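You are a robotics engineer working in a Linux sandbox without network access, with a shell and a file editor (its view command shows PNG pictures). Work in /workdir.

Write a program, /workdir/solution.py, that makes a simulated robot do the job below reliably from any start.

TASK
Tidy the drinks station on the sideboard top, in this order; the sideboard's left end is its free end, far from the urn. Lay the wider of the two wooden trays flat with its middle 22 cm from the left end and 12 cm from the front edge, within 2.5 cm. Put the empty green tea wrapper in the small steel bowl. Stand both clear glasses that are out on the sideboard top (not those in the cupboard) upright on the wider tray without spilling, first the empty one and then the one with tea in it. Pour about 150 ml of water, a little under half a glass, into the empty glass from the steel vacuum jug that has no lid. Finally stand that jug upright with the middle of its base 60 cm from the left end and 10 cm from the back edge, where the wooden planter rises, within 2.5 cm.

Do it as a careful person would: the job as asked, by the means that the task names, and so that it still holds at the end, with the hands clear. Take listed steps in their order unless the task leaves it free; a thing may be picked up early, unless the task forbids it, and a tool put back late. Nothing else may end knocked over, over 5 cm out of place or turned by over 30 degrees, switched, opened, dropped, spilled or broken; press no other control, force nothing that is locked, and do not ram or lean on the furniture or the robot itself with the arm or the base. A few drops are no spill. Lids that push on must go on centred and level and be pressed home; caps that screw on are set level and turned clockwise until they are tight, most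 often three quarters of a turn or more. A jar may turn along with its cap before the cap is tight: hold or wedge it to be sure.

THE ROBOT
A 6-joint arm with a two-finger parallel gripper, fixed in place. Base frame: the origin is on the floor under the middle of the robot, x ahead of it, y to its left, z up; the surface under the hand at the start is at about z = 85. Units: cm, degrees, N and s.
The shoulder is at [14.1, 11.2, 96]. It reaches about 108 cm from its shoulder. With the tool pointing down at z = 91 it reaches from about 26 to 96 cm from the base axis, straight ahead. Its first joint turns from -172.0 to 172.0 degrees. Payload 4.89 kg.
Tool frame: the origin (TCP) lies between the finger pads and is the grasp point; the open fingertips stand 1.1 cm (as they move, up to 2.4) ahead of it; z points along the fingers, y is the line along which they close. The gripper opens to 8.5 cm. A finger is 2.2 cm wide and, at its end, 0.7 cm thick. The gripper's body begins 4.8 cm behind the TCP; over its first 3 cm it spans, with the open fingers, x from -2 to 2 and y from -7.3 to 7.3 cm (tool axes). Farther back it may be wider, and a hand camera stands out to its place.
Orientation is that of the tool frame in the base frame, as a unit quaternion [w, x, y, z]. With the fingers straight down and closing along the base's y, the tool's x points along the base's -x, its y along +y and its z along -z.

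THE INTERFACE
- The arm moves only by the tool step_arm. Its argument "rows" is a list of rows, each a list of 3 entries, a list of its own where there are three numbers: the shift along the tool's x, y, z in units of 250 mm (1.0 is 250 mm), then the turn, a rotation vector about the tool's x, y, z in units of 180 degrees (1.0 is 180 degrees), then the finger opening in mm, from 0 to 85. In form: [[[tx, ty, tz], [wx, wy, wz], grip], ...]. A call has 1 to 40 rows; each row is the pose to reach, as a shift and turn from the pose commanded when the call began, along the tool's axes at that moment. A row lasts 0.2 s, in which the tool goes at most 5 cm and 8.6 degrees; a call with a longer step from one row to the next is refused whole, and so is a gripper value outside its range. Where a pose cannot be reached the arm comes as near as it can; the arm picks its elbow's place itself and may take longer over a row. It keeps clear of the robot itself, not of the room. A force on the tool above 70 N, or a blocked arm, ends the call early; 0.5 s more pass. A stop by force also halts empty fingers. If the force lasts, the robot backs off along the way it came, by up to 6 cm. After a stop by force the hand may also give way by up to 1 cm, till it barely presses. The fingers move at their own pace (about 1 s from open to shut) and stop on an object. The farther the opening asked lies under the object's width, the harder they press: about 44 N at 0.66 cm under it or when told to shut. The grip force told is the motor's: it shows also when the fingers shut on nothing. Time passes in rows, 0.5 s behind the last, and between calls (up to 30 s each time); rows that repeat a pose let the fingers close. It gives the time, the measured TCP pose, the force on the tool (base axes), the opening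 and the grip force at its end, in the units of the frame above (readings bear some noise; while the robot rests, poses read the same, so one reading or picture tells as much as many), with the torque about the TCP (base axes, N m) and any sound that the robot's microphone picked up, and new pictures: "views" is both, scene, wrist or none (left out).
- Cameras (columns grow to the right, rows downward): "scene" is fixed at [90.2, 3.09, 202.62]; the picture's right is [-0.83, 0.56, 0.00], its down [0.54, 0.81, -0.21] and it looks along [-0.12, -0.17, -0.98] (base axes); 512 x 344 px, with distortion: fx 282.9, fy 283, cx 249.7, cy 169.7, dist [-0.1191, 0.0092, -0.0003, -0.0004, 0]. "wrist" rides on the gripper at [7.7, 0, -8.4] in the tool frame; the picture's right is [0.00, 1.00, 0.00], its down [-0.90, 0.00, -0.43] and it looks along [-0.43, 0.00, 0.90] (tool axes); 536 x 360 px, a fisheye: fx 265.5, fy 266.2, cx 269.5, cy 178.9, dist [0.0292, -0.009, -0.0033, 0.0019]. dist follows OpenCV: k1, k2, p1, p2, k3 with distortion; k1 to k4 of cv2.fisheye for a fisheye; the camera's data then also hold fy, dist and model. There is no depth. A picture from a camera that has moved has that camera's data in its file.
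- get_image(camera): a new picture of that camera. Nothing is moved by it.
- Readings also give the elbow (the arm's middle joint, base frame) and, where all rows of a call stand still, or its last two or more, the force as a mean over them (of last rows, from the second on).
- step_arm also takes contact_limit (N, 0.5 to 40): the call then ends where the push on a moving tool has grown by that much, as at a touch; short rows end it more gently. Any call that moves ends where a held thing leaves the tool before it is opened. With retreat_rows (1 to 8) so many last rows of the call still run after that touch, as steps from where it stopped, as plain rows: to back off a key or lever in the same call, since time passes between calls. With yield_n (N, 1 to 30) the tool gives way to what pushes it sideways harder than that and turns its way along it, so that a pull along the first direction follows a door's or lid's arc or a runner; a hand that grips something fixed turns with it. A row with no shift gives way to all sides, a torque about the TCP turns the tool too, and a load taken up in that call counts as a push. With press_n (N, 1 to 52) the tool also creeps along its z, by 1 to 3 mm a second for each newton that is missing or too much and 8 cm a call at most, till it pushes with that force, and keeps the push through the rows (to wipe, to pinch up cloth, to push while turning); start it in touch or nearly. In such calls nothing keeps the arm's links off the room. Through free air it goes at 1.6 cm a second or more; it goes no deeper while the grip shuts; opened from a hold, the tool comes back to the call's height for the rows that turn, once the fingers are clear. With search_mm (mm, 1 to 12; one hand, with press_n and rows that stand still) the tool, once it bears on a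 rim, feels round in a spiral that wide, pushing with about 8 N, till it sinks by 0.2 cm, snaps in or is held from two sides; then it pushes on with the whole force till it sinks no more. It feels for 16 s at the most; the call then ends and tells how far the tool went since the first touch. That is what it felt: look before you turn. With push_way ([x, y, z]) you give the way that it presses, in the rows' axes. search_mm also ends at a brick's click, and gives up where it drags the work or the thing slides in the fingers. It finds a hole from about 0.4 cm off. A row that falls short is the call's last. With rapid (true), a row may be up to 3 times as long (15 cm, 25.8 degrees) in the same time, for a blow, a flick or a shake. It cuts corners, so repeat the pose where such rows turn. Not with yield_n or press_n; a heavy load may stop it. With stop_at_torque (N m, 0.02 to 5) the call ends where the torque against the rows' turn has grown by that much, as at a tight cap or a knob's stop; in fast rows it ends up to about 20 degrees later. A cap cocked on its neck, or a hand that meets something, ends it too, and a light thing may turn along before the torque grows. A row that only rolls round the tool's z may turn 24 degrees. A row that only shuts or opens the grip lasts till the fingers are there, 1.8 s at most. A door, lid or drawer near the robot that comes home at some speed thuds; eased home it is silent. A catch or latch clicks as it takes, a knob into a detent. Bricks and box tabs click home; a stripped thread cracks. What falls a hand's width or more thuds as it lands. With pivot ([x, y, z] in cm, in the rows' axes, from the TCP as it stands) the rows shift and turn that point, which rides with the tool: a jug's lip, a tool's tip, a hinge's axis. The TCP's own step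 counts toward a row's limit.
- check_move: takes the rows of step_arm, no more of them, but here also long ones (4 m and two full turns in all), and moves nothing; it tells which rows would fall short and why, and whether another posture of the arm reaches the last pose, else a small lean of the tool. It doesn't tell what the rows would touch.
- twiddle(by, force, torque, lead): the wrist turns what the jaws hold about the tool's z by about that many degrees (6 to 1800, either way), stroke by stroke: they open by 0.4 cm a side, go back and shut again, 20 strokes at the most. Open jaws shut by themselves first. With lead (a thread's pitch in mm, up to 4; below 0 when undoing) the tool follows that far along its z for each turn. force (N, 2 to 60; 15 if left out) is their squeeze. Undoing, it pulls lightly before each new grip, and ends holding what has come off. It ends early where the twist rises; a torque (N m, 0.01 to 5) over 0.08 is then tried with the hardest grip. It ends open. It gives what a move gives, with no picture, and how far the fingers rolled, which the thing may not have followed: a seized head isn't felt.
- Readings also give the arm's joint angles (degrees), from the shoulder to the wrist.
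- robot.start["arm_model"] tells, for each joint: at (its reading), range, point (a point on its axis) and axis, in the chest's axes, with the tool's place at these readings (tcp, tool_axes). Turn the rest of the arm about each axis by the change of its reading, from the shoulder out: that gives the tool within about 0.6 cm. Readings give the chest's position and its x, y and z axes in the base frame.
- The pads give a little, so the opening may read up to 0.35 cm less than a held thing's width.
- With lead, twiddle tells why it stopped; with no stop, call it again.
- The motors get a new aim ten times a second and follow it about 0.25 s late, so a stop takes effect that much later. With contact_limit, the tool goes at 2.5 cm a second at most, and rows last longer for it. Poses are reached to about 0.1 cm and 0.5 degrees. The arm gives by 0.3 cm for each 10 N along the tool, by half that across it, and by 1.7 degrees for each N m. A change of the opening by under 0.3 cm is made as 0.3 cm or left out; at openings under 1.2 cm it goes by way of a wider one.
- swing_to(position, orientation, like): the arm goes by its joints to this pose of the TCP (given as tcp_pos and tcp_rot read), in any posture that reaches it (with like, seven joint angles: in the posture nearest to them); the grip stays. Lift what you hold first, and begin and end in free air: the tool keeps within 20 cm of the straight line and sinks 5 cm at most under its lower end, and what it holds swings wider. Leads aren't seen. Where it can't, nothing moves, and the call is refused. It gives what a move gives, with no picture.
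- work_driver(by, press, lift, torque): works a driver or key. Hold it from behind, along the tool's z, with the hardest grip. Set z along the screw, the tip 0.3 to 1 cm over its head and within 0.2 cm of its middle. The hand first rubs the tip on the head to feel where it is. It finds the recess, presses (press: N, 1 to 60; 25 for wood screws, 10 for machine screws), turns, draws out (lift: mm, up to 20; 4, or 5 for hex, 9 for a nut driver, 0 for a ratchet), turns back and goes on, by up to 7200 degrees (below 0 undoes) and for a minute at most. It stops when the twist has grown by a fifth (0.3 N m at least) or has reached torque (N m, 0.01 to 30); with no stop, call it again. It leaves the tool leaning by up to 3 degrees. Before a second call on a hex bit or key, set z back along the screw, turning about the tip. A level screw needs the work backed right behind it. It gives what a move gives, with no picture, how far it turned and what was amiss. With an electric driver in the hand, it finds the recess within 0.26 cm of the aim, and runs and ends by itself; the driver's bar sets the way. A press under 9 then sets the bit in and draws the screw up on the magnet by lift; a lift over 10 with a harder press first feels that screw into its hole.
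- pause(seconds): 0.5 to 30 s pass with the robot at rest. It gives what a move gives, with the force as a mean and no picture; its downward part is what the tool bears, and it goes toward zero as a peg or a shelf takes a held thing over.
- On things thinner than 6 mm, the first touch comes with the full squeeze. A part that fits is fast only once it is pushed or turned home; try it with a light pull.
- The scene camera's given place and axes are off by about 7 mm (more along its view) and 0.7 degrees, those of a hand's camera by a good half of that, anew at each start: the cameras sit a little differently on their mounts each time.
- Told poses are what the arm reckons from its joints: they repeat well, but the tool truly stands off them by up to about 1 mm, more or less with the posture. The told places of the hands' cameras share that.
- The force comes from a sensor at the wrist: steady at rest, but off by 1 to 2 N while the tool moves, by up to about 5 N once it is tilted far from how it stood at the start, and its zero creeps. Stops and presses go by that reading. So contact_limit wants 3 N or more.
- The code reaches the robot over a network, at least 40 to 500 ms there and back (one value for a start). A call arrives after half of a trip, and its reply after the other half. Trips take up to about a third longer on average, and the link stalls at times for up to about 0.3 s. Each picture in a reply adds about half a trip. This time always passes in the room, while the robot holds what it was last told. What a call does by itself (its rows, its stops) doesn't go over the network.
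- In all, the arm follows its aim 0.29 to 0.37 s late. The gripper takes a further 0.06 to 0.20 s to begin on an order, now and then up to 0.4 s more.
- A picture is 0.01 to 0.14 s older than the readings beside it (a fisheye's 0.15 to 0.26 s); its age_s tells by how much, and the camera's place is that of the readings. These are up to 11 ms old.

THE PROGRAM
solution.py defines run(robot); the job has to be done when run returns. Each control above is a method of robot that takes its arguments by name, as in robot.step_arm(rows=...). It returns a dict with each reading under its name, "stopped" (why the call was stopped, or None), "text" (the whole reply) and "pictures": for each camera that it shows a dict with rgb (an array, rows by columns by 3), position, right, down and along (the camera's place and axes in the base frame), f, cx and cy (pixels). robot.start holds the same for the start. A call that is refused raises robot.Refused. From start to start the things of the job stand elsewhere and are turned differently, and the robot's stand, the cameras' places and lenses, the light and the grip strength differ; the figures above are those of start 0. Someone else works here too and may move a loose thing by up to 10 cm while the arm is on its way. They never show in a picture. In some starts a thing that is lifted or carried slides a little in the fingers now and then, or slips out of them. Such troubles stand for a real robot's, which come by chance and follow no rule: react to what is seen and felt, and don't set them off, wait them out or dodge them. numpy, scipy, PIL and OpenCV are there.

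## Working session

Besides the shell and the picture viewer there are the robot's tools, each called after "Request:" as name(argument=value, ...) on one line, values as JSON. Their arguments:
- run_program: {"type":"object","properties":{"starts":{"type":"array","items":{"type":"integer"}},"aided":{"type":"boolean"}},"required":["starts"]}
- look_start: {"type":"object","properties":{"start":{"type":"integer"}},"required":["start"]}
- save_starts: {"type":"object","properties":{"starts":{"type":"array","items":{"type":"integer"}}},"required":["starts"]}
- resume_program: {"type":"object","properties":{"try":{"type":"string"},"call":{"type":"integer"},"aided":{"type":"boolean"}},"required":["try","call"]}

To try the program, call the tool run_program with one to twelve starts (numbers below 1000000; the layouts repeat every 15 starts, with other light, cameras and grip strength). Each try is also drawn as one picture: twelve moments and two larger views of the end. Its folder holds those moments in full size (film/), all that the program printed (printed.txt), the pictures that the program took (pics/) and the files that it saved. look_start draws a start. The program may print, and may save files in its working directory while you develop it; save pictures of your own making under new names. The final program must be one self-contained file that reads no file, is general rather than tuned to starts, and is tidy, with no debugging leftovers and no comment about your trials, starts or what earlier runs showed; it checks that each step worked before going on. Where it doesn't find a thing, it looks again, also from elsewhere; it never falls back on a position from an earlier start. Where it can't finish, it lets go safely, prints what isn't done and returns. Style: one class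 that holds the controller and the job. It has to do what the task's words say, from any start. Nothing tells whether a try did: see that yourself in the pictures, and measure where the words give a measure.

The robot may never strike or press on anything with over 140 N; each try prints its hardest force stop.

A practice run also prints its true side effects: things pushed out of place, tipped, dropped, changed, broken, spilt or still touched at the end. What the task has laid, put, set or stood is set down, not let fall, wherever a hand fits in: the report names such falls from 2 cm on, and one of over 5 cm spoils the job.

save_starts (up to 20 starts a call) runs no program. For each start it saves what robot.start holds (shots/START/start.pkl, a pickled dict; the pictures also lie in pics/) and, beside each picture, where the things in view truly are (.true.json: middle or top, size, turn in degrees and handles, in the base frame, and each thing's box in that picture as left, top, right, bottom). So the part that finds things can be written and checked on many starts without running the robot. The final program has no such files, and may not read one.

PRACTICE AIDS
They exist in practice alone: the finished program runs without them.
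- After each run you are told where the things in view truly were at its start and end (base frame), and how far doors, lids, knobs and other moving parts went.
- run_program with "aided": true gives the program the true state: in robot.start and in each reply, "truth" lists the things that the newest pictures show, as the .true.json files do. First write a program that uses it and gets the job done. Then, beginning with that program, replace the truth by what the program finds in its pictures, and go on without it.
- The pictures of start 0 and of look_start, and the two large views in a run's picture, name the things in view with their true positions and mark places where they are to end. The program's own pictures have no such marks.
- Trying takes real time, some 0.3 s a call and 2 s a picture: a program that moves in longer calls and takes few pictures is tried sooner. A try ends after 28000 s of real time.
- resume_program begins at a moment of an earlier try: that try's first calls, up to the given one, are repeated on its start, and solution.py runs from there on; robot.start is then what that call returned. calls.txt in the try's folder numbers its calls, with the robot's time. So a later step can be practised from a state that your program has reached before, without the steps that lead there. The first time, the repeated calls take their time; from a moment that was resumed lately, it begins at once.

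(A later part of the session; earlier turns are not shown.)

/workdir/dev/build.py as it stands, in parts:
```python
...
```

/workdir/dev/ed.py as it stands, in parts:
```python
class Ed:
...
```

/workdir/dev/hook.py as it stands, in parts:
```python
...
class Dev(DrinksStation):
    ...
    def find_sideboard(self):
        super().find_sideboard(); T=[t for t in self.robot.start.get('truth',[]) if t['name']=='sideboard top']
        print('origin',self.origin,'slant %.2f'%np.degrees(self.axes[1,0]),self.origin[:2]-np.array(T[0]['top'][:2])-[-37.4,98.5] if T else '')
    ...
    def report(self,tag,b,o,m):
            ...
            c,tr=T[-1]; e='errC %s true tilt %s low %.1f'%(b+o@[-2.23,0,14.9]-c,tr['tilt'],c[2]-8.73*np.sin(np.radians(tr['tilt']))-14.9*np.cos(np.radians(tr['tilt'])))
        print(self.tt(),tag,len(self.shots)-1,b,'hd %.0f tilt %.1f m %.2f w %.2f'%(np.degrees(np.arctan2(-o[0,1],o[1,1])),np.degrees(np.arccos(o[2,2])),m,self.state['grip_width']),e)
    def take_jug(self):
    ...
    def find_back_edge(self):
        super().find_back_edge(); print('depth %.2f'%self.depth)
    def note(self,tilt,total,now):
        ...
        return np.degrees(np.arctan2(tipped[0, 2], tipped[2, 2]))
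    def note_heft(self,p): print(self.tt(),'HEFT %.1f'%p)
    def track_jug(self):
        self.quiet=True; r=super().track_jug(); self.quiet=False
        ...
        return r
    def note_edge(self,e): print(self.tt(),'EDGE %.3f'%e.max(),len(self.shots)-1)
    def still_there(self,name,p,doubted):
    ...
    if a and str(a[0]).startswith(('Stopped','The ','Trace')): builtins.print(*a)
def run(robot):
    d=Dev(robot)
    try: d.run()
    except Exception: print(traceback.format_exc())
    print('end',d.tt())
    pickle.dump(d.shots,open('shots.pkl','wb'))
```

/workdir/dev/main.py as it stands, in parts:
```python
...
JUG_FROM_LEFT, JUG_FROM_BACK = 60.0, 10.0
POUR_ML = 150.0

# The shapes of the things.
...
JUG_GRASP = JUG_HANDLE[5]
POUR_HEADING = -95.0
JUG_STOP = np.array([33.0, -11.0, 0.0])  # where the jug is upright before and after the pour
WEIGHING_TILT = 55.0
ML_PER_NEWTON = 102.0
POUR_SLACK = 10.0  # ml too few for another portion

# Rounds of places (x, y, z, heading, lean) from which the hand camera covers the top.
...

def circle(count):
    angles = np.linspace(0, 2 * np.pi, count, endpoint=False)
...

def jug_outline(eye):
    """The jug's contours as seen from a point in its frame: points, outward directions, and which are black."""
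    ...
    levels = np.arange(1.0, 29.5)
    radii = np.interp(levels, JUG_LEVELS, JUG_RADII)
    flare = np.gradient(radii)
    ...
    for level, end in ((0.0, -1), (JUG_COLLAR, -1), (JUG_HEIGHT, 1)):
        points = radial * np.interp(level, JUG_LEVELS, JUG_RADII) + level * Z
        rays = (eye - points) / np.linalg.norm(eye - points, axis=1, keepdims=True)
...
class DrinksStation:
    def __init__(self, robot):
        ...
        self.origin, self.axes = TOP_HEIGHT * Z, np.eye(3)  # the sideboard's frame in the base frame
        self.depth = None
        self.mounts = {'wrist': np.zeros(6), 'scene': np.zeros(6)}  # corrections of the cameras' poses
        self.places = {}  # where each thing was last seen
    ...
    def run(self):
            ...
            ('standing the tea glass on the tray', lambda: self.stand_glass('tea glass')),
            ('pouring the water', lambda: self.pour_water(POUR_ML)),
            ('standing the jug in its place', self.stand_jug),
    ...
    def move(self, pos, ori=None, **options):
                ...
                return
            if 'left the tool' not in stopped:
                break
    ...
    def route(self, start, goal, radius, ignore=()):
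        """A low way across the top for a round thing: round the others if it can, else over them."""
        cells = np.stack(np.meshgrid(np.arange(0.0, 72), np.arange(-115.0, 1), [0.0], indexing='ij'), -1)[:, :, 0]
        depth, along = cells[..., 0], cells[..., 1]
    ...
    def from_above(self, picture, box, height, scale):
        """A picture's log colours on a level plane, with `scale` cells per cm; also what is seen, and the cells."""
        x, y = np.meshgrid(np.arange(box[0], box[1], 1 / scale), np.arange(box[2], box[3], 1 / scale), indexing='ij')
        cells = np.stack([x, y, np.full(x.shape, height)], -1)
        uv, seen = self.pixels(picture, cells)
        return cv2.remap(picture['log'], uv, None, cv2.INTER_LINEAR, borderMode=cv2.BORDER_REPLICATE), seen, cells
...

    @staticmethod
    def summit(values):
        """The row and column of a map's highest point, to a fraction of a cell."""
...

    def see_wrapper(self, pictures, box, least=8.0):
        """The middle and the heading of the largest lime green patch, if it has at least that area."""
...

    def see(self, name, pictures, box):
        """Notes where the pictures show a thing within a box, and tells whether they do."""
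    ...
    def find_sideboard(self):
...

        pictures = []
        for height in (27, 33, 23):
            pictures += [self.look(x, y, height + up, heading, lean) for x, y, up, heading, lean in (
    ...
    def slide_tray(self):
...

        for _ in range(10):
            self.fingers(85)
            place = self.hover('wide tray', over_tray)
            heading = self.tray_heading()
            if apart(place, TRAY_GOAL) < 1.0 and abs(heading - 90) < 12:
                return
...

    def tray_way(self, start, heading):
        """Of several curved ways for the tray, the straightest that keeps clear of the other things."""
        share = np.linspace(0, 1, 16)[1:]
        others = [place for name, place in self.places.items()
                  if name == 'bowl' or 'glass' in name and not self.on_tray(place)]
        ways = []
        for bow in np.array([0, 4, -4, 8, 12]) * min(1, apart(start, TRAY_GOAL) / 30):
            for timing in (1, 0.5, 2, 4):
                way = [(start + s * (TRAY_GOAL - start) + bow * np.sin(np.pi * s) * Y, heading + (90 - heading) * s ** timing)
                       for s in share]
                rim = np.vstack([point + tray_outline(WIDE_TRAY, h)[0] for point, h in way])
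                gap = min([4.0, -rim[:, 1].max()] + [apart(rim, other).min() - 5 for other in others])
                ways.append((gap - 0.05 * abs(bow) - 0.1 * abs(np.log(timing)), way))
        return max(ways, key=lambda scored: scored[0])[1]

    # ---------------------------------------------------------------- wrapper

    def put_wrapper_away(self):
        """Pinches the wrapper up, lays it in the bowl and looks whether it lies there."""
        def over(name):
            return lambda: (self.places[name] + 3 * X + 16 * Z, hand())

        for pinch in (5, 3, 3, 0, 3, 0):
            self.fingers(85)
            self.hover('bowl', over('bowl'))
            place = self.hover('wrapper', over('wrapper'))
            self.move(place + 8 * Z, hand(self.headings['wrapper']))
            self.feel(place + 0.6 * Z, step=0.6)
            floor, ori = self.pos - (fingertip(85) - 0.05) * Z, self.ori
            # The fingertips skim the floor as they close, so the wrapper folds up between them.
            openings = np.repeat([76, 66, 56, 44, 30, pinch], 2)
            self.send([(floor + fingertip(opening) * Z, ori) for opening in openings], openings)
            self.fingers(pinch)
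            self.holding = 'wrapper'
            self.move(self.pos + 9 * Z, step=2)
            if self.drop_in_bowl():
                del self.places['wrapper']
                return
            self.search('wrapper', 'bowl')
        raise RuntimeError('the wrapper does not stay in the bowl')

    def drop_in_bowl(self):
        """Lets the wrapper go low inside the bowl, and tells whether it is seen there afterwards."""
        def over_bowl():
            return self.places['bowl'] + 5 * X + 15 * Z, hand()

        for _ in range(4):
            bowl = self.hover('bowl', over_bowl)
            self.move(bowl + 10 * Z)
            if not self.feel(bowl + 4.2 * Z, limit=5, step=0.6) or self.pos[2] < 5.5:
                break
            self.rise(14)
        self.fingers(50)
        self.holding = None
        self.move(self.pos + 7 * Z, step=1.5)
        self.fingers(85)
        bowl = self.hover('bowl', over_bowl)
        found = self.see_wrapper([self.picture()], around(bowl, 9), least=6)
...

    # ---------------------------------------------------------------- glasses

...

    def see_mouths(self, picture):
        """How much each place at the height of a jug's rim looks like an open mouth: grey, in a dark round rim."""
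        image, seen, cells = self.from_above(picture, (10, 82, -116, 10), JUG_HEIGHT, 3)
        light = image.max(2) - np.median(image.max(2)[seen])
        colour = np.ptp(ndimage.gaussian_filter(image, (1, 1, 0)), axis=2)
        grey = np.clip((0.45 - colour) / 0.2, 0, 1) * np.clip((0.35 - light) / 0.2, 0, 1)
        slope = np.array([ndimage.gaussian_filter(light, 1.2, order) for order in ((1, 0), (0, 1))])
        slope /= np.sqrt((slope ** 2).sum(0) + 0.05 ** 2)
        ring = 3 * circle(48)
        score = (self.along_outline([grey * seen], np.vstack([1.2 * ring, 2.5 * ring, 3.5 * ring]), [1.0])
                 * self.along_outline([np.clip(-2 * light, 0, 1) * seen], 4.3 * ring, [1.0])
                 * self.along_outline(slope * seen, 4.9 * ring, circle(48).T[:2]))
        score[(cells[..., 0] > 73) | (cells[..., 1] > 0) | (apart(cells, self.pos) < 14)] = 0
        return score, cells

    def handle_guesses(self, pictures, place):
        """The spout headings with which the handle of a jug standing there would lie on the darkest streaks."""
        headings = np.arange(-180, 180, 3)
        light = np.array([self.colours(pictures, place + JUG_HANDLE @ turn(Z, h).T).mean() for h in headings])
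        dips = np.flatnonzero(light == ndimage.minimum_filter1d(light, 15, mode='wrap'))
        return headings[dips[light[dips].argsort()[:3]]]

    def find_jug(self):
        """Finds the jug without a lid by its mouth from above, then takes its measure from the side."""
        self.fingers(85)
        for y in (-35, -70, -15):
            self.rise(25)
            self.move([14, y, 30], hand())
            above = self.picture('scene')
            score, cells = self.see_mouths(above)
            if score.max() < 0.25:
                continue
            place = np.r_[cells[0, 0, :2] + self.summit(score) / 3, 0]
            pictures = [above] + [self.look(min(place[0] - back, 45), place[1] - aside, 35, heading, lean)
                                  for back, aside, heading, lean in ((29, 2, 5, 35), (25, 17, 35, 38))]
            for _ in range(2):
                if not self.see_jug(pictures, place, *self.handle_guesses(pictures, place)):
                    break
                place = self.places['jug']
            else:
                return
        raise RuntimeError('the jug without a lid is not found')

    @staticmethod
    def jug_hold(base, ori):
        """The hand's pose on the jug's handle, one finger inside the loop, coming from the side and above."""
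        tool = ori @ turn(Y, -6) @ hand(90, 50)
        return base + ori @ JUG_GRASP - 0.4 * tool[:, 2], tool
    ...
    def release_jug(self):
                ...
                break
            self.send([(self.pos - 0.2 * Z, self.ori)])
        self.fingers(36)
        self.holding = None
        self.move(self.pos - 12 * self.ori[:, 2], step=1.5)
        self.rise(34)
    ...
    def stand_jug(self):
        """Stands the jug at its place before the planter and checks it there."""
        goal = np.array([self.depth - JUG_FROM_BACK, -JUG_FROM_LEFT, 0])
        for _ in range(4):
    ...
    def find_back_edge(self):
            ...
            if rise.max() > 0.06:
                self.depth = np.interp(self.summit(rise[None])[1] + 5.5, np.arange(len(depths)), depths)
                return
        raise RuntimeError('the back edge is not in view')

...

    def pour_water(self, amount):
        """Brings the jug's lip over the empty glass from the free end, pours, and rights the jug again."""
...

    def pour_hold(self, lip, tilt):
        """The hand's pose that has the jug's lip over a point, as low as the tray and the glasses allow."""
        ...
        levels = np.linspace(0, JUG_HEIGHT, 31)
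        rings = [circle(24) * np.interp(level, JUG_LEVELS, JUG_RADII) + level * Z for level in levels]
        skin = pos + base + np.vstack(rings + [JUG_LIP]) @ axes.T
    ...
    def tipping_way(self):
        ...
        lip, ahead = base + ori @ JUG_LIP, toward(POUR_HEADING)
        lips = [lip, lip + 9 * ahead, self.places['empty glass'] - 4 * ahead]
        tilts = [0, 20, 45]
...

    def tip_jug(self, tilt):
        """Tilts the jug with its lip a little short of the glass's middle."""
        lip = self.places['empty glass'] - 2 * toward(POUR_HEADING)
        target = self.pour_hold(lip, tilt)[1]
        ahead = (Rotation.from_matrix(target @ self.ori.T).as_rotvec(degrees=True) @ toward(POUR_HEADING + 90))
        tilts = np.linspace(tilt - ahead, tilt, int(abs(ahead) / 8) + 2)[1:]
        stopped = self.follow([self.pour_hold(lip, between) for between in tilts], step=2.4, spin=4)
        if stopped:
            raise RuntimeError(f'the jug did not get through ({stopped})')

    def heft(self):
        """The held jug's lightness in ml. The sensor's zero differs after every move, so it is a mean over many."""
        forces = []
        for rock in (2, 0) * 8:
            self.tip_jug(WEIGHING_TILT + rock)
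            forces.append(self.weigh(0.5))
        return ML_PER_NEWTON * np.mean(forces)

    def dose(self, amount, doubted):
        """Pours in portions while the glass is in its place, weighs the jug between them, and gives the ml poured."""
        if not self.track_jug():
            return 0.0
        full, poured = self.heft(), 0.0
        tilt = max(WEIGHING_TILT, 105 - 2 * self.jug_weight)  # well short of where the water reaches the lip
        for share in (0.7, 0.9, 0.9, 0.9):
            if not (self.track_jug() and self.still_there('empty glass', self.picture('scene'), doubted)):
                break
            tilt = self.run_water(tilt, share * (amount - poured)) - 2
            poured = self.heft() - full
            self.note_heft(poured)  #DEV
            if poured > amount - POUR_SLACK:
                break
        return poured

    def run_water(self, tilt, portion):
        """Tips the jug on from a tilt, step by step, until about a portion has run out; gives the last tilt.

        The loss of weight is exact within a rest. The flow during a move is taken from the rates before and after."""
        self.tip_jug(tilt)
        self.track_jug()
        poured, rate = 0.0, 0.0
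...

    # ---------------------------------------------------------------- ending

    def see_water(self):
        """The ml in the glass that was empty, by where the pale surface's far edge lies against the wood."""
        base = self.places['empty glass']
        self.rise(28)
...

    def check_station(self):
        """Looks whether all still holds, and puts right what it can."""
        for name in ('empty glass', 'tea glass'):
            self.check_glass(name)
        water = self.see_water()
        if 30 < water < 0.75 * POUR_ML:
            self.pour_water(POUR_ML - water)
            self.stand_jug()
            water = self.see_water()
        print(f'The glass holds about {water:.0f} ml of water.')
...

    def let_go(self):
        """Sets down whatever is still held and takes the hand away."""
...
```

View /workdir/tmp/m.png

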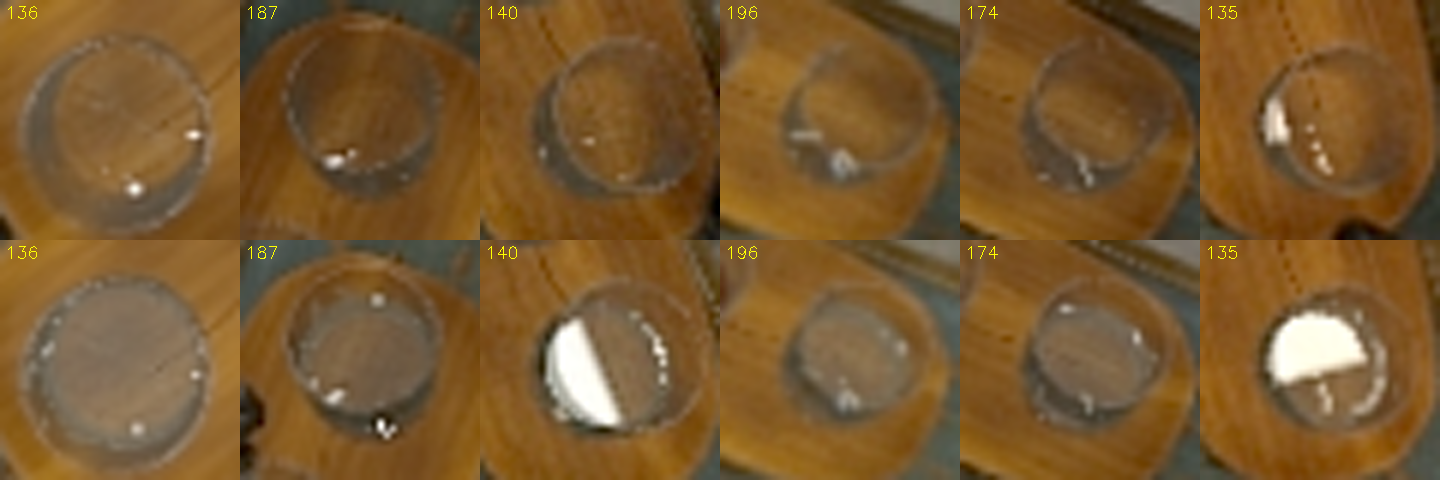

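```bash
cd /workdir && python - <<'E'
exec(open('dev/ed.py').read()); e=Ed()
e.rep("""WEIGHING_TILT = 55.0
ML_PER_NEWTON = 102.0
POUR_SLACK = 10.0  # ml too few for another portion
""","""JUG_REST = np.array([59.0, -14.0, 0.0])  # where it waits while the water in the glass is looked at
WRIST_SENSOR = 0.14  # metres behind the TCP
ML_PER_NEWTON, ML_PER_NEWTON_METRE = 102.0, 1000.0
""")
e.rep("POUR_ML = 150.0\n","POUR_ML, POUR_SLACK = 150.0, 20.0\n")
e.rep("('pouring the water', lambda: self.pour_water(POUR_ML)),","('pouring the water', self.pour_water),")
e.between("    def pour_water(self, amount):","    def pour_hold(self, lip, tilt):",'''    def pour_water(self):
        """Pours a little less than is missing and looks at the level, until the glass holds enough."""
        self.check_glass('empty glass')
        water, doubted = 0.0, None
        for _ in range(6):
            self.bring_jug(JUG_STOP, POUR_HEADING)
            way = self.tipping_way()
            if not self.follow(way, step=1.0, spin=3, contact_limit=7) and self.track_jug():
                if self.still_there('empty glass', self.picture('scene'), doubted):
                    self.dose(0.88 * (POUR_ML - water))
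                    self.tip_jug(50)
                else:
                    doubted = self.places['empty glass']
            nearest = np.argmin([np.linalg.norm(pos - self.pos) for pos, _ in way])
            self.follow(way[nearest::-1], step=2.4, spin=4)
            self.track_jug()
            self.bring_jug(JUG_REST, -40)
            self.release_jug()
            self.check_glass('empty glass')
            water = self.see_water()
            if water > POUR_ML - POUR_SLACK:
                print(f'The glass holds about {water:.0f} ml of water.')
                return
        raise RuntimeError('the glass does not get its water')

''')
e.between("    def tip_jug(self, tilt):","    # ---------------------------------------------------------------- ending",'''    def tip_jug(self, tilt):
        """Tilts the jug with its lip a little short of the glass's middle, and tells whether it got there."""
        lip = self.places['empty glass'] - 2 * toward(POUR_HEADING)
        change = Rotation.from_matrix(self.pour_hold(lip, tilt)[1] @ self.ori.T).as_rotvec(degrees=True)
        ahead = change @ toward(POUR_HEADING + 90)
        tilts = np.linspace(tilt - ahead, tilt, int(abs(ahead) / 8) + 2)[1:]
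        return not self.follow([self.pour_hold(lip, between) for between in tilts], step=2.4, spin=4)

    def gauge(self):
        """The time, and the held jug's lightness in ml: by the force, and by the torque at the wrist sensor."""
        force = self.weigh(1.0)
        lever = WRIST_SENSOR * self.axes @ self.ori[:, 2]
        torque = (self.state['ft_torque'] + np.cross(lever, self.state['ft_force'])) @ self.axes @ toward(POUR_HEADING)
        return self.state['time'], ML_PER_NEWTON * force, ML_PER_NEWTON_METRE * torque

    def dose(self, amount):
        """Tips the jug step by step and counts the weight that it loses, until that many ml have run out.

        The force is fine within a rest, but its zero jumps with every move. So the flow during a move is
        taken from the rates before and after it, and a Kalman step corrects that by the coarser torque."""
        tilt = max(60, 102 - 2 * self.jug_weight)  # well short of where the water reaches the lip
        if not (self.tip_jug(60) and self.track_jug()):
            return
        zeros = []  # what the torque would read with nothing poured
        poured, doubt, rate, moved = 0.0, 0.0, 0.0, None
        while tilt < 120 and self.tip_jug(tilt):
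            readings, tracked = [self.gauge()], False
            while True:
                readings.append(self.gauge())
                times, forces, torques = np.array(readings).T
                loss = forces - forces[0]
                first, now = (max(0, np.polyfit(times[part], loss[part], 1)[0]) for part in (np.s_[:3], np.s_[-3:]))
                unseen = (times[0] - (moved or times[0])) * (0.43 * rate + 0.75 * first)
                zero = np.mean(torques - loss) - poured - unseen
                if not zeros or abs(zero - np.mean(zeros[-6:])) > 50:  # the jug has shifted in the fingers
                    zeros = [zero]
                variance = doubt + (5 + 0.4 * unseen) ** 2
                gain = variance / (variance + 12 ** 2)
                total = poured + unseen + gain * max(-25, zero - np.mean(zeros[-6:])) + loss[-1]
                self.note(tilt, total, now)  #DEV
                if total + 1.6 * now > amount and (poured or loss[-1] > 4):
                    self.tip_jug(tilt - 10)
                    return
                if now < 5:
                    if tracked:
                        break
                    if not self.track_jug():
                        return
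                    tracked = True
            moved = times[-1]
            if loss[-1] > 7 or total > 25:
                poured, doubt, rate = total, variance * (1 - gain), now
            else:
                poured, doubt, rate = 0.0, 0.0, 0.0
                zeros.append(torques.mean())
            tilt += np.clip((amount - poured) / 80, 0.5 if poured else 0.8, 1.5)

    def see_water(self):
'''+e.s[e.s.index('        """The ml in the glass that was empty'):e.s.index("    def check_station(self):")])
i=e.s.rindex("    def see_water(self):"); j=e.s.index("    def let_go(self):")
e.s=e.s[:i]+'''    def check_station(self):
        """Looks whether all still holds, and puts right what it can."""
        for name in ('empty glass', 'tea glass'):
            self.check_glass(name)
        water = self.see_water()
        if abs(water - POUR_ML) > 1.5 * POUR_SLACK:
            raise RuntimeError(f'the glass holds about {water:.0f} ml of water, not {POUR_ML:.0f}')

'''+e.s[j:]
e.rep("""        goal = np.array([self.depth - JUG_FROM_BACK, -JUG_FROM_LEFT, 0])""","""        goal = np.array([self.find_back_edge() - JUG_FROM_BACK, -JUG_FROM_LEFT, 0])""")
e.rep("""                self.depth = np.interp(self.summit(rise[None])[1] + 5.5, np.arange(len(depths)), depths)
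                return
""","""                return np.interp(self.summit(rise[None])[1] + 5.5, np.arange(len(depths)), depths)
""")
e.rep("        self.depth = None\n","")
e.rep('''        pictures = []
        for y in (-40, -55, -28):''','''        self.rise(27)
        pictures = []
        for y in (-42, -55, -48):''')
e.save()
s=open('dev/hook.py').read()
s=s.replace("super().find_back_edge(); print('depth %.2f'%self.depth)","d=super().find_back_edge(); print('depth %.2f'%d); return d")
s=s.replace("    def note_heft(self,p): print(self.tt(),'HEFT %.1f'%p)\n","    def see_water(self):\n        w=super().see_water(); print(self.tt(),'HEFT %.0f'%w); return w\n")
s=s.replace("np.arccos(o[2,2])","np.arccos(min(1,o[2,2]))")
open('dev/hook.py','w').write(s)
s=open('dev/sum.py').read()
s=s.replace("pour.append(last+' => '+l.split()[-1]); continue","pour.append(last+' => '+l.split()[-1]); last=''; continue").replace("pour.append('SEEN '+l.split()[4]); continue","continue")
open('dev/sum.py','w').write(s)
E
python - <<'E'
exec(open('/workdir/dev/rep.py').read().split("if __name__=='__main__':\n    d,")[0])
ims=[]
for run in ('023_start33','023_start21'):
    d,sh,P=load(run); S=[i for i,s in enumerate(sh) if s['pic']['camera']=='scene'][-3:]
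    for i in S:
        d.state=dict(tcp_pos=d.origin+d.axes@sh[i]['pos']); sc,cells=d.see_mouths(P[i]); pl=cells.reshape(-1,3)[sc.argmax()]
        T=true(d,sh[i],'open vacuum jug'); print(run,i,'%.2f'%sc.max(),pl,T)
    c=T[0]*[1,1,0]+29.8*Z; u,v=d.pixels(P[S[0]],c[None])[0][0].astype(int)
    for i in S[:2]: ims.append(cv2.resize(gam(np.pad(P[i]['rgb'],((50,50),(50,50),(0,0))))[v:v+100,u:u+100],None,fx=3.5,fy=3.5,interpolation=cv2.INTER_CUBIC))
mont(ims,4)
E
```

```text
023_start33 62 0.22 [ 65.67 -11.67  29.8 ] [array([65.4 , -7.94, 14.9 ])]
023_start33 63 0.20 [ 65.33 -11.67  29.8 ] [array([65.4 , -7.94, 14.9 ])]
023_start33 64 0.19 [69.   -8.33 29.8 ] [array([65.4 , -7.94, 14.9 ])]
023_start21 82 0.23 [ 64.33 -61.    29.8 ] [array([ 65.02, -57.99,  14.9 ])]
023_start21 83 0.24 [ 64.33 -61.    29.8 ] [array([ 65.02, -57.99,  14.9 ])]
023_start21 84 0.24 [ 64.33 -61.    29.8 ] [array([ 65.02, -57.99,  14.9 ])]
```

View /workdir/tmp/m.png

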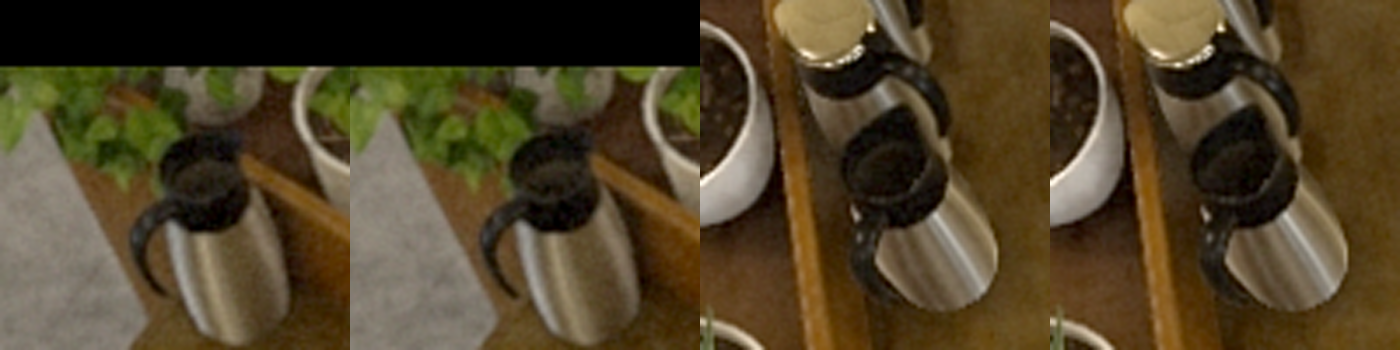

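```bash
cd /workdir && ls shots | tr '\n' ' '; cat > dev/mouth.py <<'E'
exec(open('/workdir/dev/rep.py').read().split("if __name__=='__main__':\n    d,")[0])
import json,os
def data():
    for f in sorted(glob.glob('/workdir/shots/*/start.pkl'),key=lambda p:int(p.split('/')[-2])):
        s=pickle.load(open(f,'rb')); T=[]
        for g in glob.glob(os.path.dirname(f)+'/**/*.true.json',recursive=True):
            j=json.load(open(g)); T+=j if isinstance(j,list) else j.get('things',[])
        top=[t for t in T if t['name']=='sideboard top']
        if not top: continue
        d=DrinksStation(Fake()); d.state=s; d.origin=np.r_[np.array(top[0]['top'][:2])+[-37.4,98.5],85]
        p=dict(s['pictures']['scene'],camera='scene',grip=85); p['log']=np.log(p['rgb'].astype(np.float32)+10)
        yield 's'+f.split('/')[-2],d,p,np.array([67.5,-8.5,0])
    for f in sorted(glob.glob('/workdir/runs/02[034-9]*/shots.pkl')+glob.glob('/workdir/runs/018*/shots.pkl')):
        d,sh,P=load(f.split('/')[-2]); seen=[]
        for i,s in enumerate(sh):
            T=[t for t in s['truth'] if t['name']=='open vacuum jug' and 'handles' in t]
            if P[i]['camera']=='scene' and not s['holding'] and abs(s['pos'][0]-14)<.5 and abs(s['pos'][2]-30)<.5 and T:
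                c,h=[d.axes.T@(np.array(v)-d.origin)*[1,1,0] for v in (T[0]['centre'],T[0]['handles'][0])]
                c=c+2.23*(c-h)/np.linalg.norm(c-h)
                if any(apart(c,q)<3 for q in seen): continue
                seen.append(c); d.state=dict(tcp_pos=d.origin+d.axes@s['pos']); yield f.split('/')[-2]+':%d'%i,d,P[i],c
def report(fn):
    R=[]
    for n,d,p,c in data():
        sc,cells=fn(d,p); near=apart(cells,c)<5; k=np.where(near,sc,0).argmax(); o=np.where(apart(cells,c)>8,sc,0).argmax()
        R.append((n,sc.flat[k],apart(cells.reshape(-1,3)[k],c),sc.flat[o],cells.reshape(-1,3)[o][:2]))
    A=np.array([r[1:4] for r in R]); print(len(R),'true pct',np.percentile(A[:,0],[0,5,20,50]),'err',np.percentile(A[:,1],[50,90,97,100]),'other',np.percentile(A[:,2],[50,90,100]))
    for r in sorted(R,key=lambda r:r[1]-r[3])[:5]+sorted(R,key=lambda r:-r[2])[:2]: print('  %s %.2f err %.1f other %.2f %s'%r)
if __name__=='__main__': report(lambda d,p:d.see_mouths(p))
E
python dev/mouth.py
```

```text
0 1 10 11 12 13 14 15 16 17 18 19 2 3 4 5 6 7 8 9 69 true pct [0.22 0.28 0.42 0.67] err [1.06 1.92 2.63 3.73] other [0.28 0.32 0.5 ]
  023_start30:121 0.27 err 1.7 other 0.26 [ 64.33 -83.67]
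  023_start37:100 0.32 err 1.7 other 0.31 [ 66.67 -85.33]
  023_start21:82 0.23 err 1.1 other 0.19 [ 29.67 -31.67]
  023_start33:62 0.22 err 3.7 other 0.18 [ 24.67 -44.33]
  020_start21:101 0.25 err 1.1 other 0.20 [ 64.33 -84.67]
  023_start33:62 0.22 err 3.7 other 0.18 [ 24.67 -44.33]
  s2 0.74 err 2.8 other 0.50 [ 14.   -36.33]
```

```bash
cd /workdir && cat > dev/mouth2.py <<'E'
exec(open('/workdir/dev/mouth.py').read().split("\nif __name__")[0])
def see_mouths(self, picture, v=0):
    cells = np.stack(np.meshgrid(np.arange(6.0, 73), np.arange(-112.0, 0), [0.0], indexing='ij'), -1)[:, :, 0]
    image = ndimage.gaussian_filter(picture['log'], (0.6, 0.6, 0))
    def sample(offsets):
        uv, seen = self.pixels(picture, cells[:, :, None] + offsets)
        colours = cv2.remap(image, uv.reshape(len(uv), -1, 2), None, cv2.INTER_LINEAR, borderMode=cv2.BORDER_REPLICATE)
        return colours.reshape(*seen.shape, 3), seen
    ring = circle(24)
    sight = self.eye(picture)[0] - cells - JUG_HEIGHT * Z
    facing = (sight @ ring.T > 0.03 * sight[..., 2:])[..., None]
    edge = np.where(facing, ring * JUG_RADII[6] + JUG_COLLAR * Z, ring * JUG_RADII[-1] + JUG_HEIGHT * Z)
    (inner, seen), (outer, _) = sample(edge - 0.6 * ring), sample(edge + 0.6 * ring)
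    mouth, shown = sample(np.vstack([radius * ring for radius in (1.2, 2.5, 3.5)]) + JUG_HEIGHT * Z)
    usual = np.median(mouth.max(-1)[shown])
    grey = np.clip((0.55 - np.ptp(mouth, axis=-1)) / 0.2, 0, 1) * np.clip((usual + 0.35 - mouth.max(-1)) / 0.2, 0, 1)
    dark = np.clip(2 * (usual - inner.max(-1)), 0, 1)
    step = np.tanh((outer.max(-1) - inner.max(-1)) / 0.3)
    score = (grey * shown).mean(-1) * (dark * step * seen).mean(-1)
    if v==1: score = (grey * shown).mean(-1)**2 * (dark * step * seen).mean(-1)
    if v==2: score = (grey * shown).mean(-1)**2 * (dark * step * seen).mean(-1)**2
    score[apart(cells, self.pos) < 14] = 0
    return score, cells
for v in (0,1):
    t=time.time(); report(lambda d,p:see_mouths(d,p,v)); print(time.time()-t)
E
python dev/mouth2.py
```

```text
69 true pct [0.44 0.55 0.62 0.68] err [0.71 1.58 1.58 2.92] other [0.35 0.48 0.62]
  s18 0.61 err 1.6 other 0.62 [  7. -33.]
  s2 0.60 err 1.6 other 0.51 [ 10. -37.]
  s12 0.65 err 2.9 other 0.54 [  9. -33.]
  023_start30:121 0.49 err 0.9 other 0.37 [ 63. -67.]
  s7 0.66 err 1.6 other 0.50 [  7. -27.]
  s12 0.65 err 2.9 other 0.54 [  9. -33.]
  s1 0.85 err 1.6 other 0.56 [  8. -36.]
14.195812702178955
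69 true pct [0.28 0.43 0.59 0.66] err [0.71 1.58 1.58 2.92] other [0.28 0.48 0.62]
  s18 0.61 err 1.6 other 0.62 [  7. -33.]
  s2 0.57 err 1.6 other 0.51 [ 10. -37.]
  s12 0.60 err 2.9 other 0.54 [  9. -33.]
  s7 0.59 err 2.5 other 0.50 [  7. -27.]
  023_start37:100 0.53 err 0.5 other 0.42 [  6. -23.]
  s12 0.60 err 2.9 other 0.54 [  9. -33.]
  s7 0.59 err 2.5 other 0.50 [  7. -27.]
14.108296155929565
```

```bash
cd /workdir && python - <<'E'
exec(open('dev/ed.py').read()); e=Ed()
e.between("    def see_mouths(self, picture):","    def handle_guesses(",'''    def see_mouths(self, picture):
        """How much each place on the top looks like that of an open jug: a grey mouth in a black collar."""
        cells = grid((6, 73, -112, 0), 0.0, 1)
        image = ndimage.gaussian_filter(picture['log'], (0.6, 0.6, 0))

        def sample(offsets):
            uv, seen = self.pixels(picture, cells[:, :, None] + offsets)
            colours = cv2.remap(image, uv.reshape(len(uv), -1, 2), None, cv2.INTER_LINEAR).reshape(*seen.shape, 3)
            return colours.max(-1), np.ptp(colours, axis=-1), seen

        ring = circle(24)
        sight = self.eye(picture)[0] - cells - JUG_HEIGHT * Z
        facing = (sight @ ring.T > 0.03 * sight[..., 2:])[..., None]
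        edge = np.where(facing, ring * jug_radius(JUG_COLLAR) + JUG_COLLAR * Z, ring * JUG_RADII[-1] + JUG_HEIGHT * Z)
        inner, outer = (sample(edge + side * ring)[0] for side in (-0.6, 0.6))
        light, colour, seen = sample(np.vstack([radius * ring for radius in (1.2, 2.5, 3.5)]) + JUG_HEIGHT * Z)
        usual = np.median(light[seen])
        grey = np.clip((0.55 - colour) / 0.2, 0, 1) * np.clip((usual + 0.35 - light) / 0.2, 0, 1) * seen
        collar = np.clip(2 * (usual - inner), 0, 1) * np.tanh((outer - inner) / 0.3)
        return grey.mean(-1) * collar.mean(-1) * (apart(cells, self.pos) > 14), cells

''')
e.between("    def find_jug(self):","    @staticmethod\n    def jug_hold",'''    def find_jug(self):
        """Finds the jug without a lid by its mouth from above, then takes its measure from the side."""
        self.fingers(85)
        belief = 1.0
        for y in (-35, -70, -15, -50):
            self.rise(25)
            self.move([14, y, 32], hand())
            above = self.picture('scene')
            score, cells = self.see_mouths(above)
            if score.max() < 0.3:
                continue
            place = np.r_[cells[0, 0, :2] + self.summit(score * belief), 0]
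            belief = belief * np.where(apart(cells, place) < 5, 0.5, 1)
            pictures = [above] + [self.look(min(place[0] - back, 45), place[1] - aside, 35, heading, lean)
                                  for back, aside, heading, lean in ((29, 2, 5, 35), (25, 17, 35, 38))]
            for _ in range(2):
                if not self.see_jug(pictures, place, *self.handle_guesses(pictures, place)):
                    break
                place = self.places['jug']
            else:
                if np.max(score * (apart(cells, place) < 2)) > 0.3:
                    return
        raise RuntimeError('the jug without a lid is not found')

''')
e.rep('''lie on the darkest streaks."""''','''lie on the darkest streaks,
        and the one that it was left with."""''')
e.rep("return headings[dips[light[dips].argsort()[:3]]]","return [*headings[dips[light[dips].argsort()[:4]]], self.headings.get('jug', 0)]")
e.rep("""            self.send([(self.pos - 0.2 * Z, self.ori)])
""","""            self.send([(self.pos - 0.2 * Z, self.ori)])
        if self.holding:
            self.places['jug'], self.headings['jug'] = self.jug_pose()[0] * [1, 1, 0], self.hold_heading()
""")
e.rep('''def circle(count):''','''def grid(box, height, scale):
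    """The points of a box on a level plane, `scale` of them per cm."""
    x, y = np.meshgrid(np.arange(box[0], box[1], 1 / scale), np.arange(box[2], box[3], 1 / scale), indexing='ij')
    return np.stack([x, y, np.full(x.shape, height)], -1)


def circle(count):''')
e.rep('''def jug_outline(eye):''','''def jug_radius(level):
    return np.interp(level, JUG_LEVELS, JUG_RADII)


def jug_outline(eye):''')
e.s=e.s.replace("radii = np.interp(levels, JUG_LEVELS, JUG_RADII)","radii = jug_radius(levels)").replace("radial * np.interp(level, JUG_LEVELS, JUG_RADII)","radial * jug_radius(level)").replace("circle(24) * np.interp(level, JUG_LEVELS, JUG_RADII)","circle(24) * jug_radius(level)")
e.rep("""        x, y = np.meshgrid(np.arange(box[0], box[1], 1 / scale), np.arange(box[2], box[3], 1 / scale), indexing='ij')
        cells = np.stack([x, y, np.full(x.shape, height)], -1)
        uv""","""        cells = grid(box, height, scale)
        uv""")
e.rep("cells = np.stack(np.meshgrid(np.arange(0.0, 72), np.arange(-115.0, 1), [0.0], indexing='ij'), -1)[:, :, 0]","cells = grid((0, 72, -115, 1), 0.0, 1)")
e.save()
E
python - <<'E'
exec(open('/workdir/dev/mouth.py').read().split("\nif __name__")[0])
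report(lambda d,p:d.see_mouths(p))
print('lidded',max(max(np.max(sc*(apart(c,[67.7,y,0])<2.5)) for y in (-75,-91)) for sc,c in (d.see_mouths(p) for n,d,p,_ in data())))
import re
ims=[]
for st in (28,15,35):
    d,sh,P=load(f'023_start{st}'); L=open(f'runs/023_start{st}/log.txt').read()
    print(st,' | '.join(' '.join(l.split()[3:])[:42] if 'see' in l else l[10:42] for l in L.splitlines() if ('wrapper' in l and 'see' in l) or ('left the' in l and ' w 0' in l))[:620])
    ids=[int(i) for i in re.findall(r'see wrapper (\d+) 1',L)]
    last=[int(i) for i in re.findall(r'see wrapper (\d+) 5',L)][1]
    for i in (ids[0],last+1,ids[-1]):
        u,v=d.pixels(P[i],np.array([[12.4,-85.9,1.5]]))[0][0].astype(int)
        ims.append(lab(cv2.resize(gam(np.pad(P[i]['rgb'],((70,70),(70,70),(0,0))))[v:v+140,u:u+140],(170,170),interpolation=cv2.INTER_CUBIC),'%d:%d'%(st,i)))
mont(ims,9)
E
```

```text
69 true pct [0.44 0.55 0.62 0.68] err [0.71 1.58 1.58 2.92] other [0.35 0.48 0.62]
  s18 0.61 err 1.6 other 0.62 [  7. -33.]
  s2 0.60 err 1.6 other 0.51 [ 10. -37.]
  s12 0.65 err 2.9 other 0.54 [  9. -33.]
  023_start30:121 0.49 err 0.9 other 0.37 [ 63. -67.]
  s7 0.66 err 1.6 other 0.50 [  7. -27.]
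  s12 0.65 err 2.9 other 0.54 [  9. -33.]
  s1 0.85 err 1.6 other 0.56 [  8. -36.]
lidded 0.112719856
28 6 5 [ 12.57 -85.74] 15 err 0.58 | 20 1 [ 12.28 -85.82] 14 err 0.32 | stop [ 12.3  -85.79   3.23] w 0. | 24 5 [ 12.96 -86.19] 22 err 0.68 | 30 1 MISSED 22 | 31 5 [ 12.9 -86.21] 20 err 0.64 | 36 1 MISSED 20 | 37 5 [ 12.75 -86.28] 19 err 0.59 | 42 1 MISSED 19 | 43 5 [ 12.77 -86.19] 16 err 0.53 | 48 1 MISSED 16 | 49 5 [ 12.86 -86.23] 20 err 0.63 | 54 1 MISSED 20 | 55 5 [ 13.03 -86.1 ] 22 err 0.70
15 6 5 [ 12.44 -85.73] 14 err 0.42 | 16 1 [ 12.33 -85.75] 15 err 0.31 | stop [ 12.32 -85.71   3.18] w 0. | 20 5 [ 12.58 -86.25] 13 err 0.66 | 26 1 MISSED 13 | 27 5 [ 12.69 -86.26] 12 err 0.74 | 32 1 MISSED 12 | 33 5 [ 12.67 -86.26] 15 err 0.72 | 38 1 MISSED 15 | 39 5 [ 12.67 -86.26] 13 err 0.72 | 44 1 MISSED 13 | 45 5 [ 12.73 -86.21] 9 err 0.74 | 50 1 MISSED 9 | 51 5 [ 12.79 -86.2 ] 9 err 0.78
35 6 5 [ 12.5 -85.5] 14 err 0.59 | 16 1 [ 12.51 -85.63] 14 err 0.51 | stop [ 12.44 -85.66   3.2 ] w 0. | 20 5 MISSED 14 | 25 6 MISSED 14 | 31 5 MISSED 14
```

View /workdir/tmp/m.png

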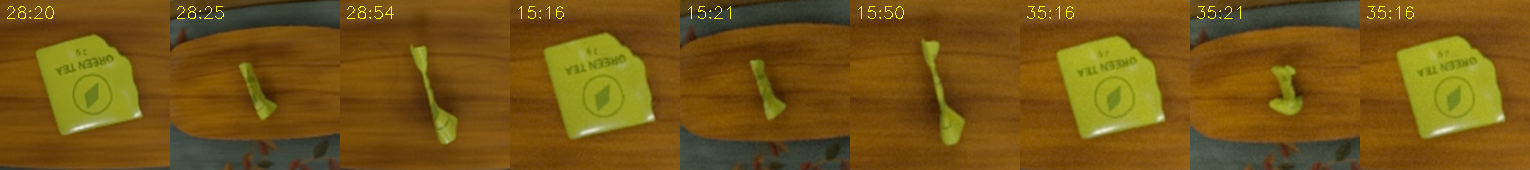

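```bash
cd /workdir && python - <<'E'
exec(open('dev/ed.py').read()); e=Ed()
e.between("    def see_wrapper(self","    def see(self, name",'''    def see_lime(self, pictures, box):
        """Which cells of a box, 16 to the square cm, are lime green; and the cells."""
        views = [self.from_above(picture, box, 1.2, 4) for picture in pictures]
        votes = sum(seen * ((image @ [-1, 1.5, -0.5] > 0.58) & (image @ [0, 1, -1] > 0.9)) for image, seen, _ in views)
        lime = ndimage.binary_closing(votes > 0.4 * sum(view[1] for view in views), iterations=3)
        return ndimage.binary_fill_holes(lime), views[0][2]

    def see_wrapper(self, pictures, box):
        """The middle of the largest lime green patch outside the bowl, and the heading for pinching it."""
        lime, cells = self.see_lime(pictures, box)
        labels, count = ndimage.label(lime & (apart(cells, self.places.get('bowl', 99 * X)) > BOWL_RIM))
        areas = np.bincount(labels.ravel())[1:] / 16
        if not count or areas.max() < 2:
            return None
        patch = cells[labels == areas.argmax() + 1]
        _, (length, width), heading = cv2.minAreaRect(np.float32(patch[:, :2]))
        period = 180 if max(length, width) > 1.6 * min(length, width) else 90
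        return patch.mean(0) * [1, 1, 0], (heading + 90 * (width > length) + period / 2) % period - period / 2

''')
e.between("    def put_wrapper_away(self):","    # ---------------------------------------------------------------- glasses",'''    def put_wrapper_away(self):
        """Pinches the wrapper up, lays it in the bowl and looks whether it lies there."""
        self.fingers(85)
        before = self.lime_in_bowl()
        for pinch in PINCHES:
            place = self.hover('wrapper', lambda: (self.places['wrapper'] + 3 * X + 16 * Z, hand()))
            self.move(place + 8 * Z, hand(self.headings['wrapper']))
            self.feel(place + 0.6 * Z, step=0.6)
            floor, ori = self.pos - (fingertip(85) - 0.05) * Z, self.ori
            # The fingertips skim the floor as they close, so the wrapper folds up between them.
            openings = np.repeat([76, 66, 56, 44, 30, pinch], 2)
            self.send([(floor + fingertip(opening) * Z, ori) for opening in openings], openings)
            self.fingers(pinch)
            self.move(self.pos + 9 * Z, step=2)
            self.drop_in_bowl()
            if self.lime_in_bowl() > before + 2.5:
                del self.places['wrapper']
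                return
            self.search('bowl', 'wrapper')
        raise RuntimeError('the wrapper does not stay in the bowl')

    def hover_over_bowl(self):
        return self.hover('bowl', lambda: (self.places['bowl'] + 5 * X + 15 * Z, hand()))

    def lime_in_bowl(self):
        """The square cm of lime green in the bowl, seen from two sides."""
        bowl, areas = self.hover_over_bowl(), []
        for aside, heading in ((0, 0), (-7, 30)):
            lime, cells = self.see_lime([self.look(bowl[0] + 5, bowl[1] + aside, 15, heading, 0)], around(bowl, 9))
            areas.append(np.sum(lime & (apart(cells, bowl) < BOWL_RIM)) / 16)
        self.note_lime(areas)  #DEV
        return np.mean(areas)

    def drop_in_bowl(self):
        """Lets the wrapper go low inside the bowl."""
        for _ in range(4):
            bowl = self.hover_over_bowl()
            self.move(bowl + 10 * Z)
            if not self.feel(bowl + 4.2 * Z, limit=5, step=0.6) or self.pos[2] < 5.5:
                break
            self.rise(14)
        self.fingers(50)
        self.move(self.pos + 7 * Z, step=1.5)
        self.fingers(85)

''')
e.rep("POUR_HEADING = -95.0\n","POUR_HEADING = -95.0\nPINCHES = (3, 0, 3, 0, 3, 0)\n")
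e.rep("""        for _ in range(10):
            self.fingers(85)
            place = self.hover('wide tray', over_tray)""","""        for attempt in range(10):
            self.fingers(85)
            place = self.hover('wide tray', over_tray)""")
e.rep("abs(heading - 90) < 12:","abs(heading - 90) < min(6 + 3 * attempt, 25):")
e.between("    def tray_way(self","    # ---------------------------------------------------------------- wrapper",'''    def tray_way(self, start, heading):
        """Of several curved ways for the tray, the straightest that keeps clear of the other things.
        The tray only turns under the fingertips while it slides, so a short way gets a loop to the back."""
        share = np.linspace(0, 1, 16)[1:]
        others = [place for name, place in self.places.items()
                  if name == 'bowl' or 'glass' in name and not self.on_tray(place)]
        far = min(1, apart(start, TRAY_GOAL) / 30)
        loop = (1 - far) * min(6, abs(90 - heading) / 4) * X
        ways = []
        for bow in (0, 4, -4, 8, 12):
            for timing in (1, 0.5, 2, 4):
                way = [(start + s * (TRAY_GOAL - start) + np.sin(np.pi * s) * (far * bow * Y + loop),
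                        heading + (90 - heading) * s ** timing) for s in share]
                rim = np.vstack([point + tray_outline(WIDE_TRAY, h)[0] for point, h in way])
                gap = min([4.0, -rim[:, 1].max()] + [apart(rim, other).min() - 5 for other in others])
                ways.append((gap - 0.05 * abs(bow) - 0.1 * abs(np.log(timing)), way))
        return max(ways, key=lambda scored: scored[0])[1]

''')
e.rep("self.places['empty glass'] - 4 * ahead]","self.places['empty glass'] - 8 * ahead]")
e.rep("if self.holding and 'glass' in self.holding:","if self.holding in ('empty glass', 'tea glass'):")
e.save()
s=open('dev/hook.py').read()
s=s.replace("    def note_edge(","    def note_lime(self,a): print(self.tt(),'LIME',np.array(a),len(self.shots)-1)\n    def note_edge(")
open('dev/hook.py','w').write(s)
open('dev/exp2.py','w').write('''
def run(robot):
    global PINCHES
    d=Dev(robot); k=int(np.asarray(robot.start['pictures']['scene']['rgb']).sum())%2; PINCHES=[(0,)*4,(2.5,)*4][k]; print('PINCH',PINCHES[0])
    try:
        d.find_sideboard(); d.lay_tray(); d.put_wrapper_away(); d.let_go()
    except Exception: print(traceback.format_exc())
    print('end',d.tt()); pickle.dump(d.shots,open('shots.pkl','wb'))
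''')
E
python dev/build.py hook exp2
```

```text
(no output)
```

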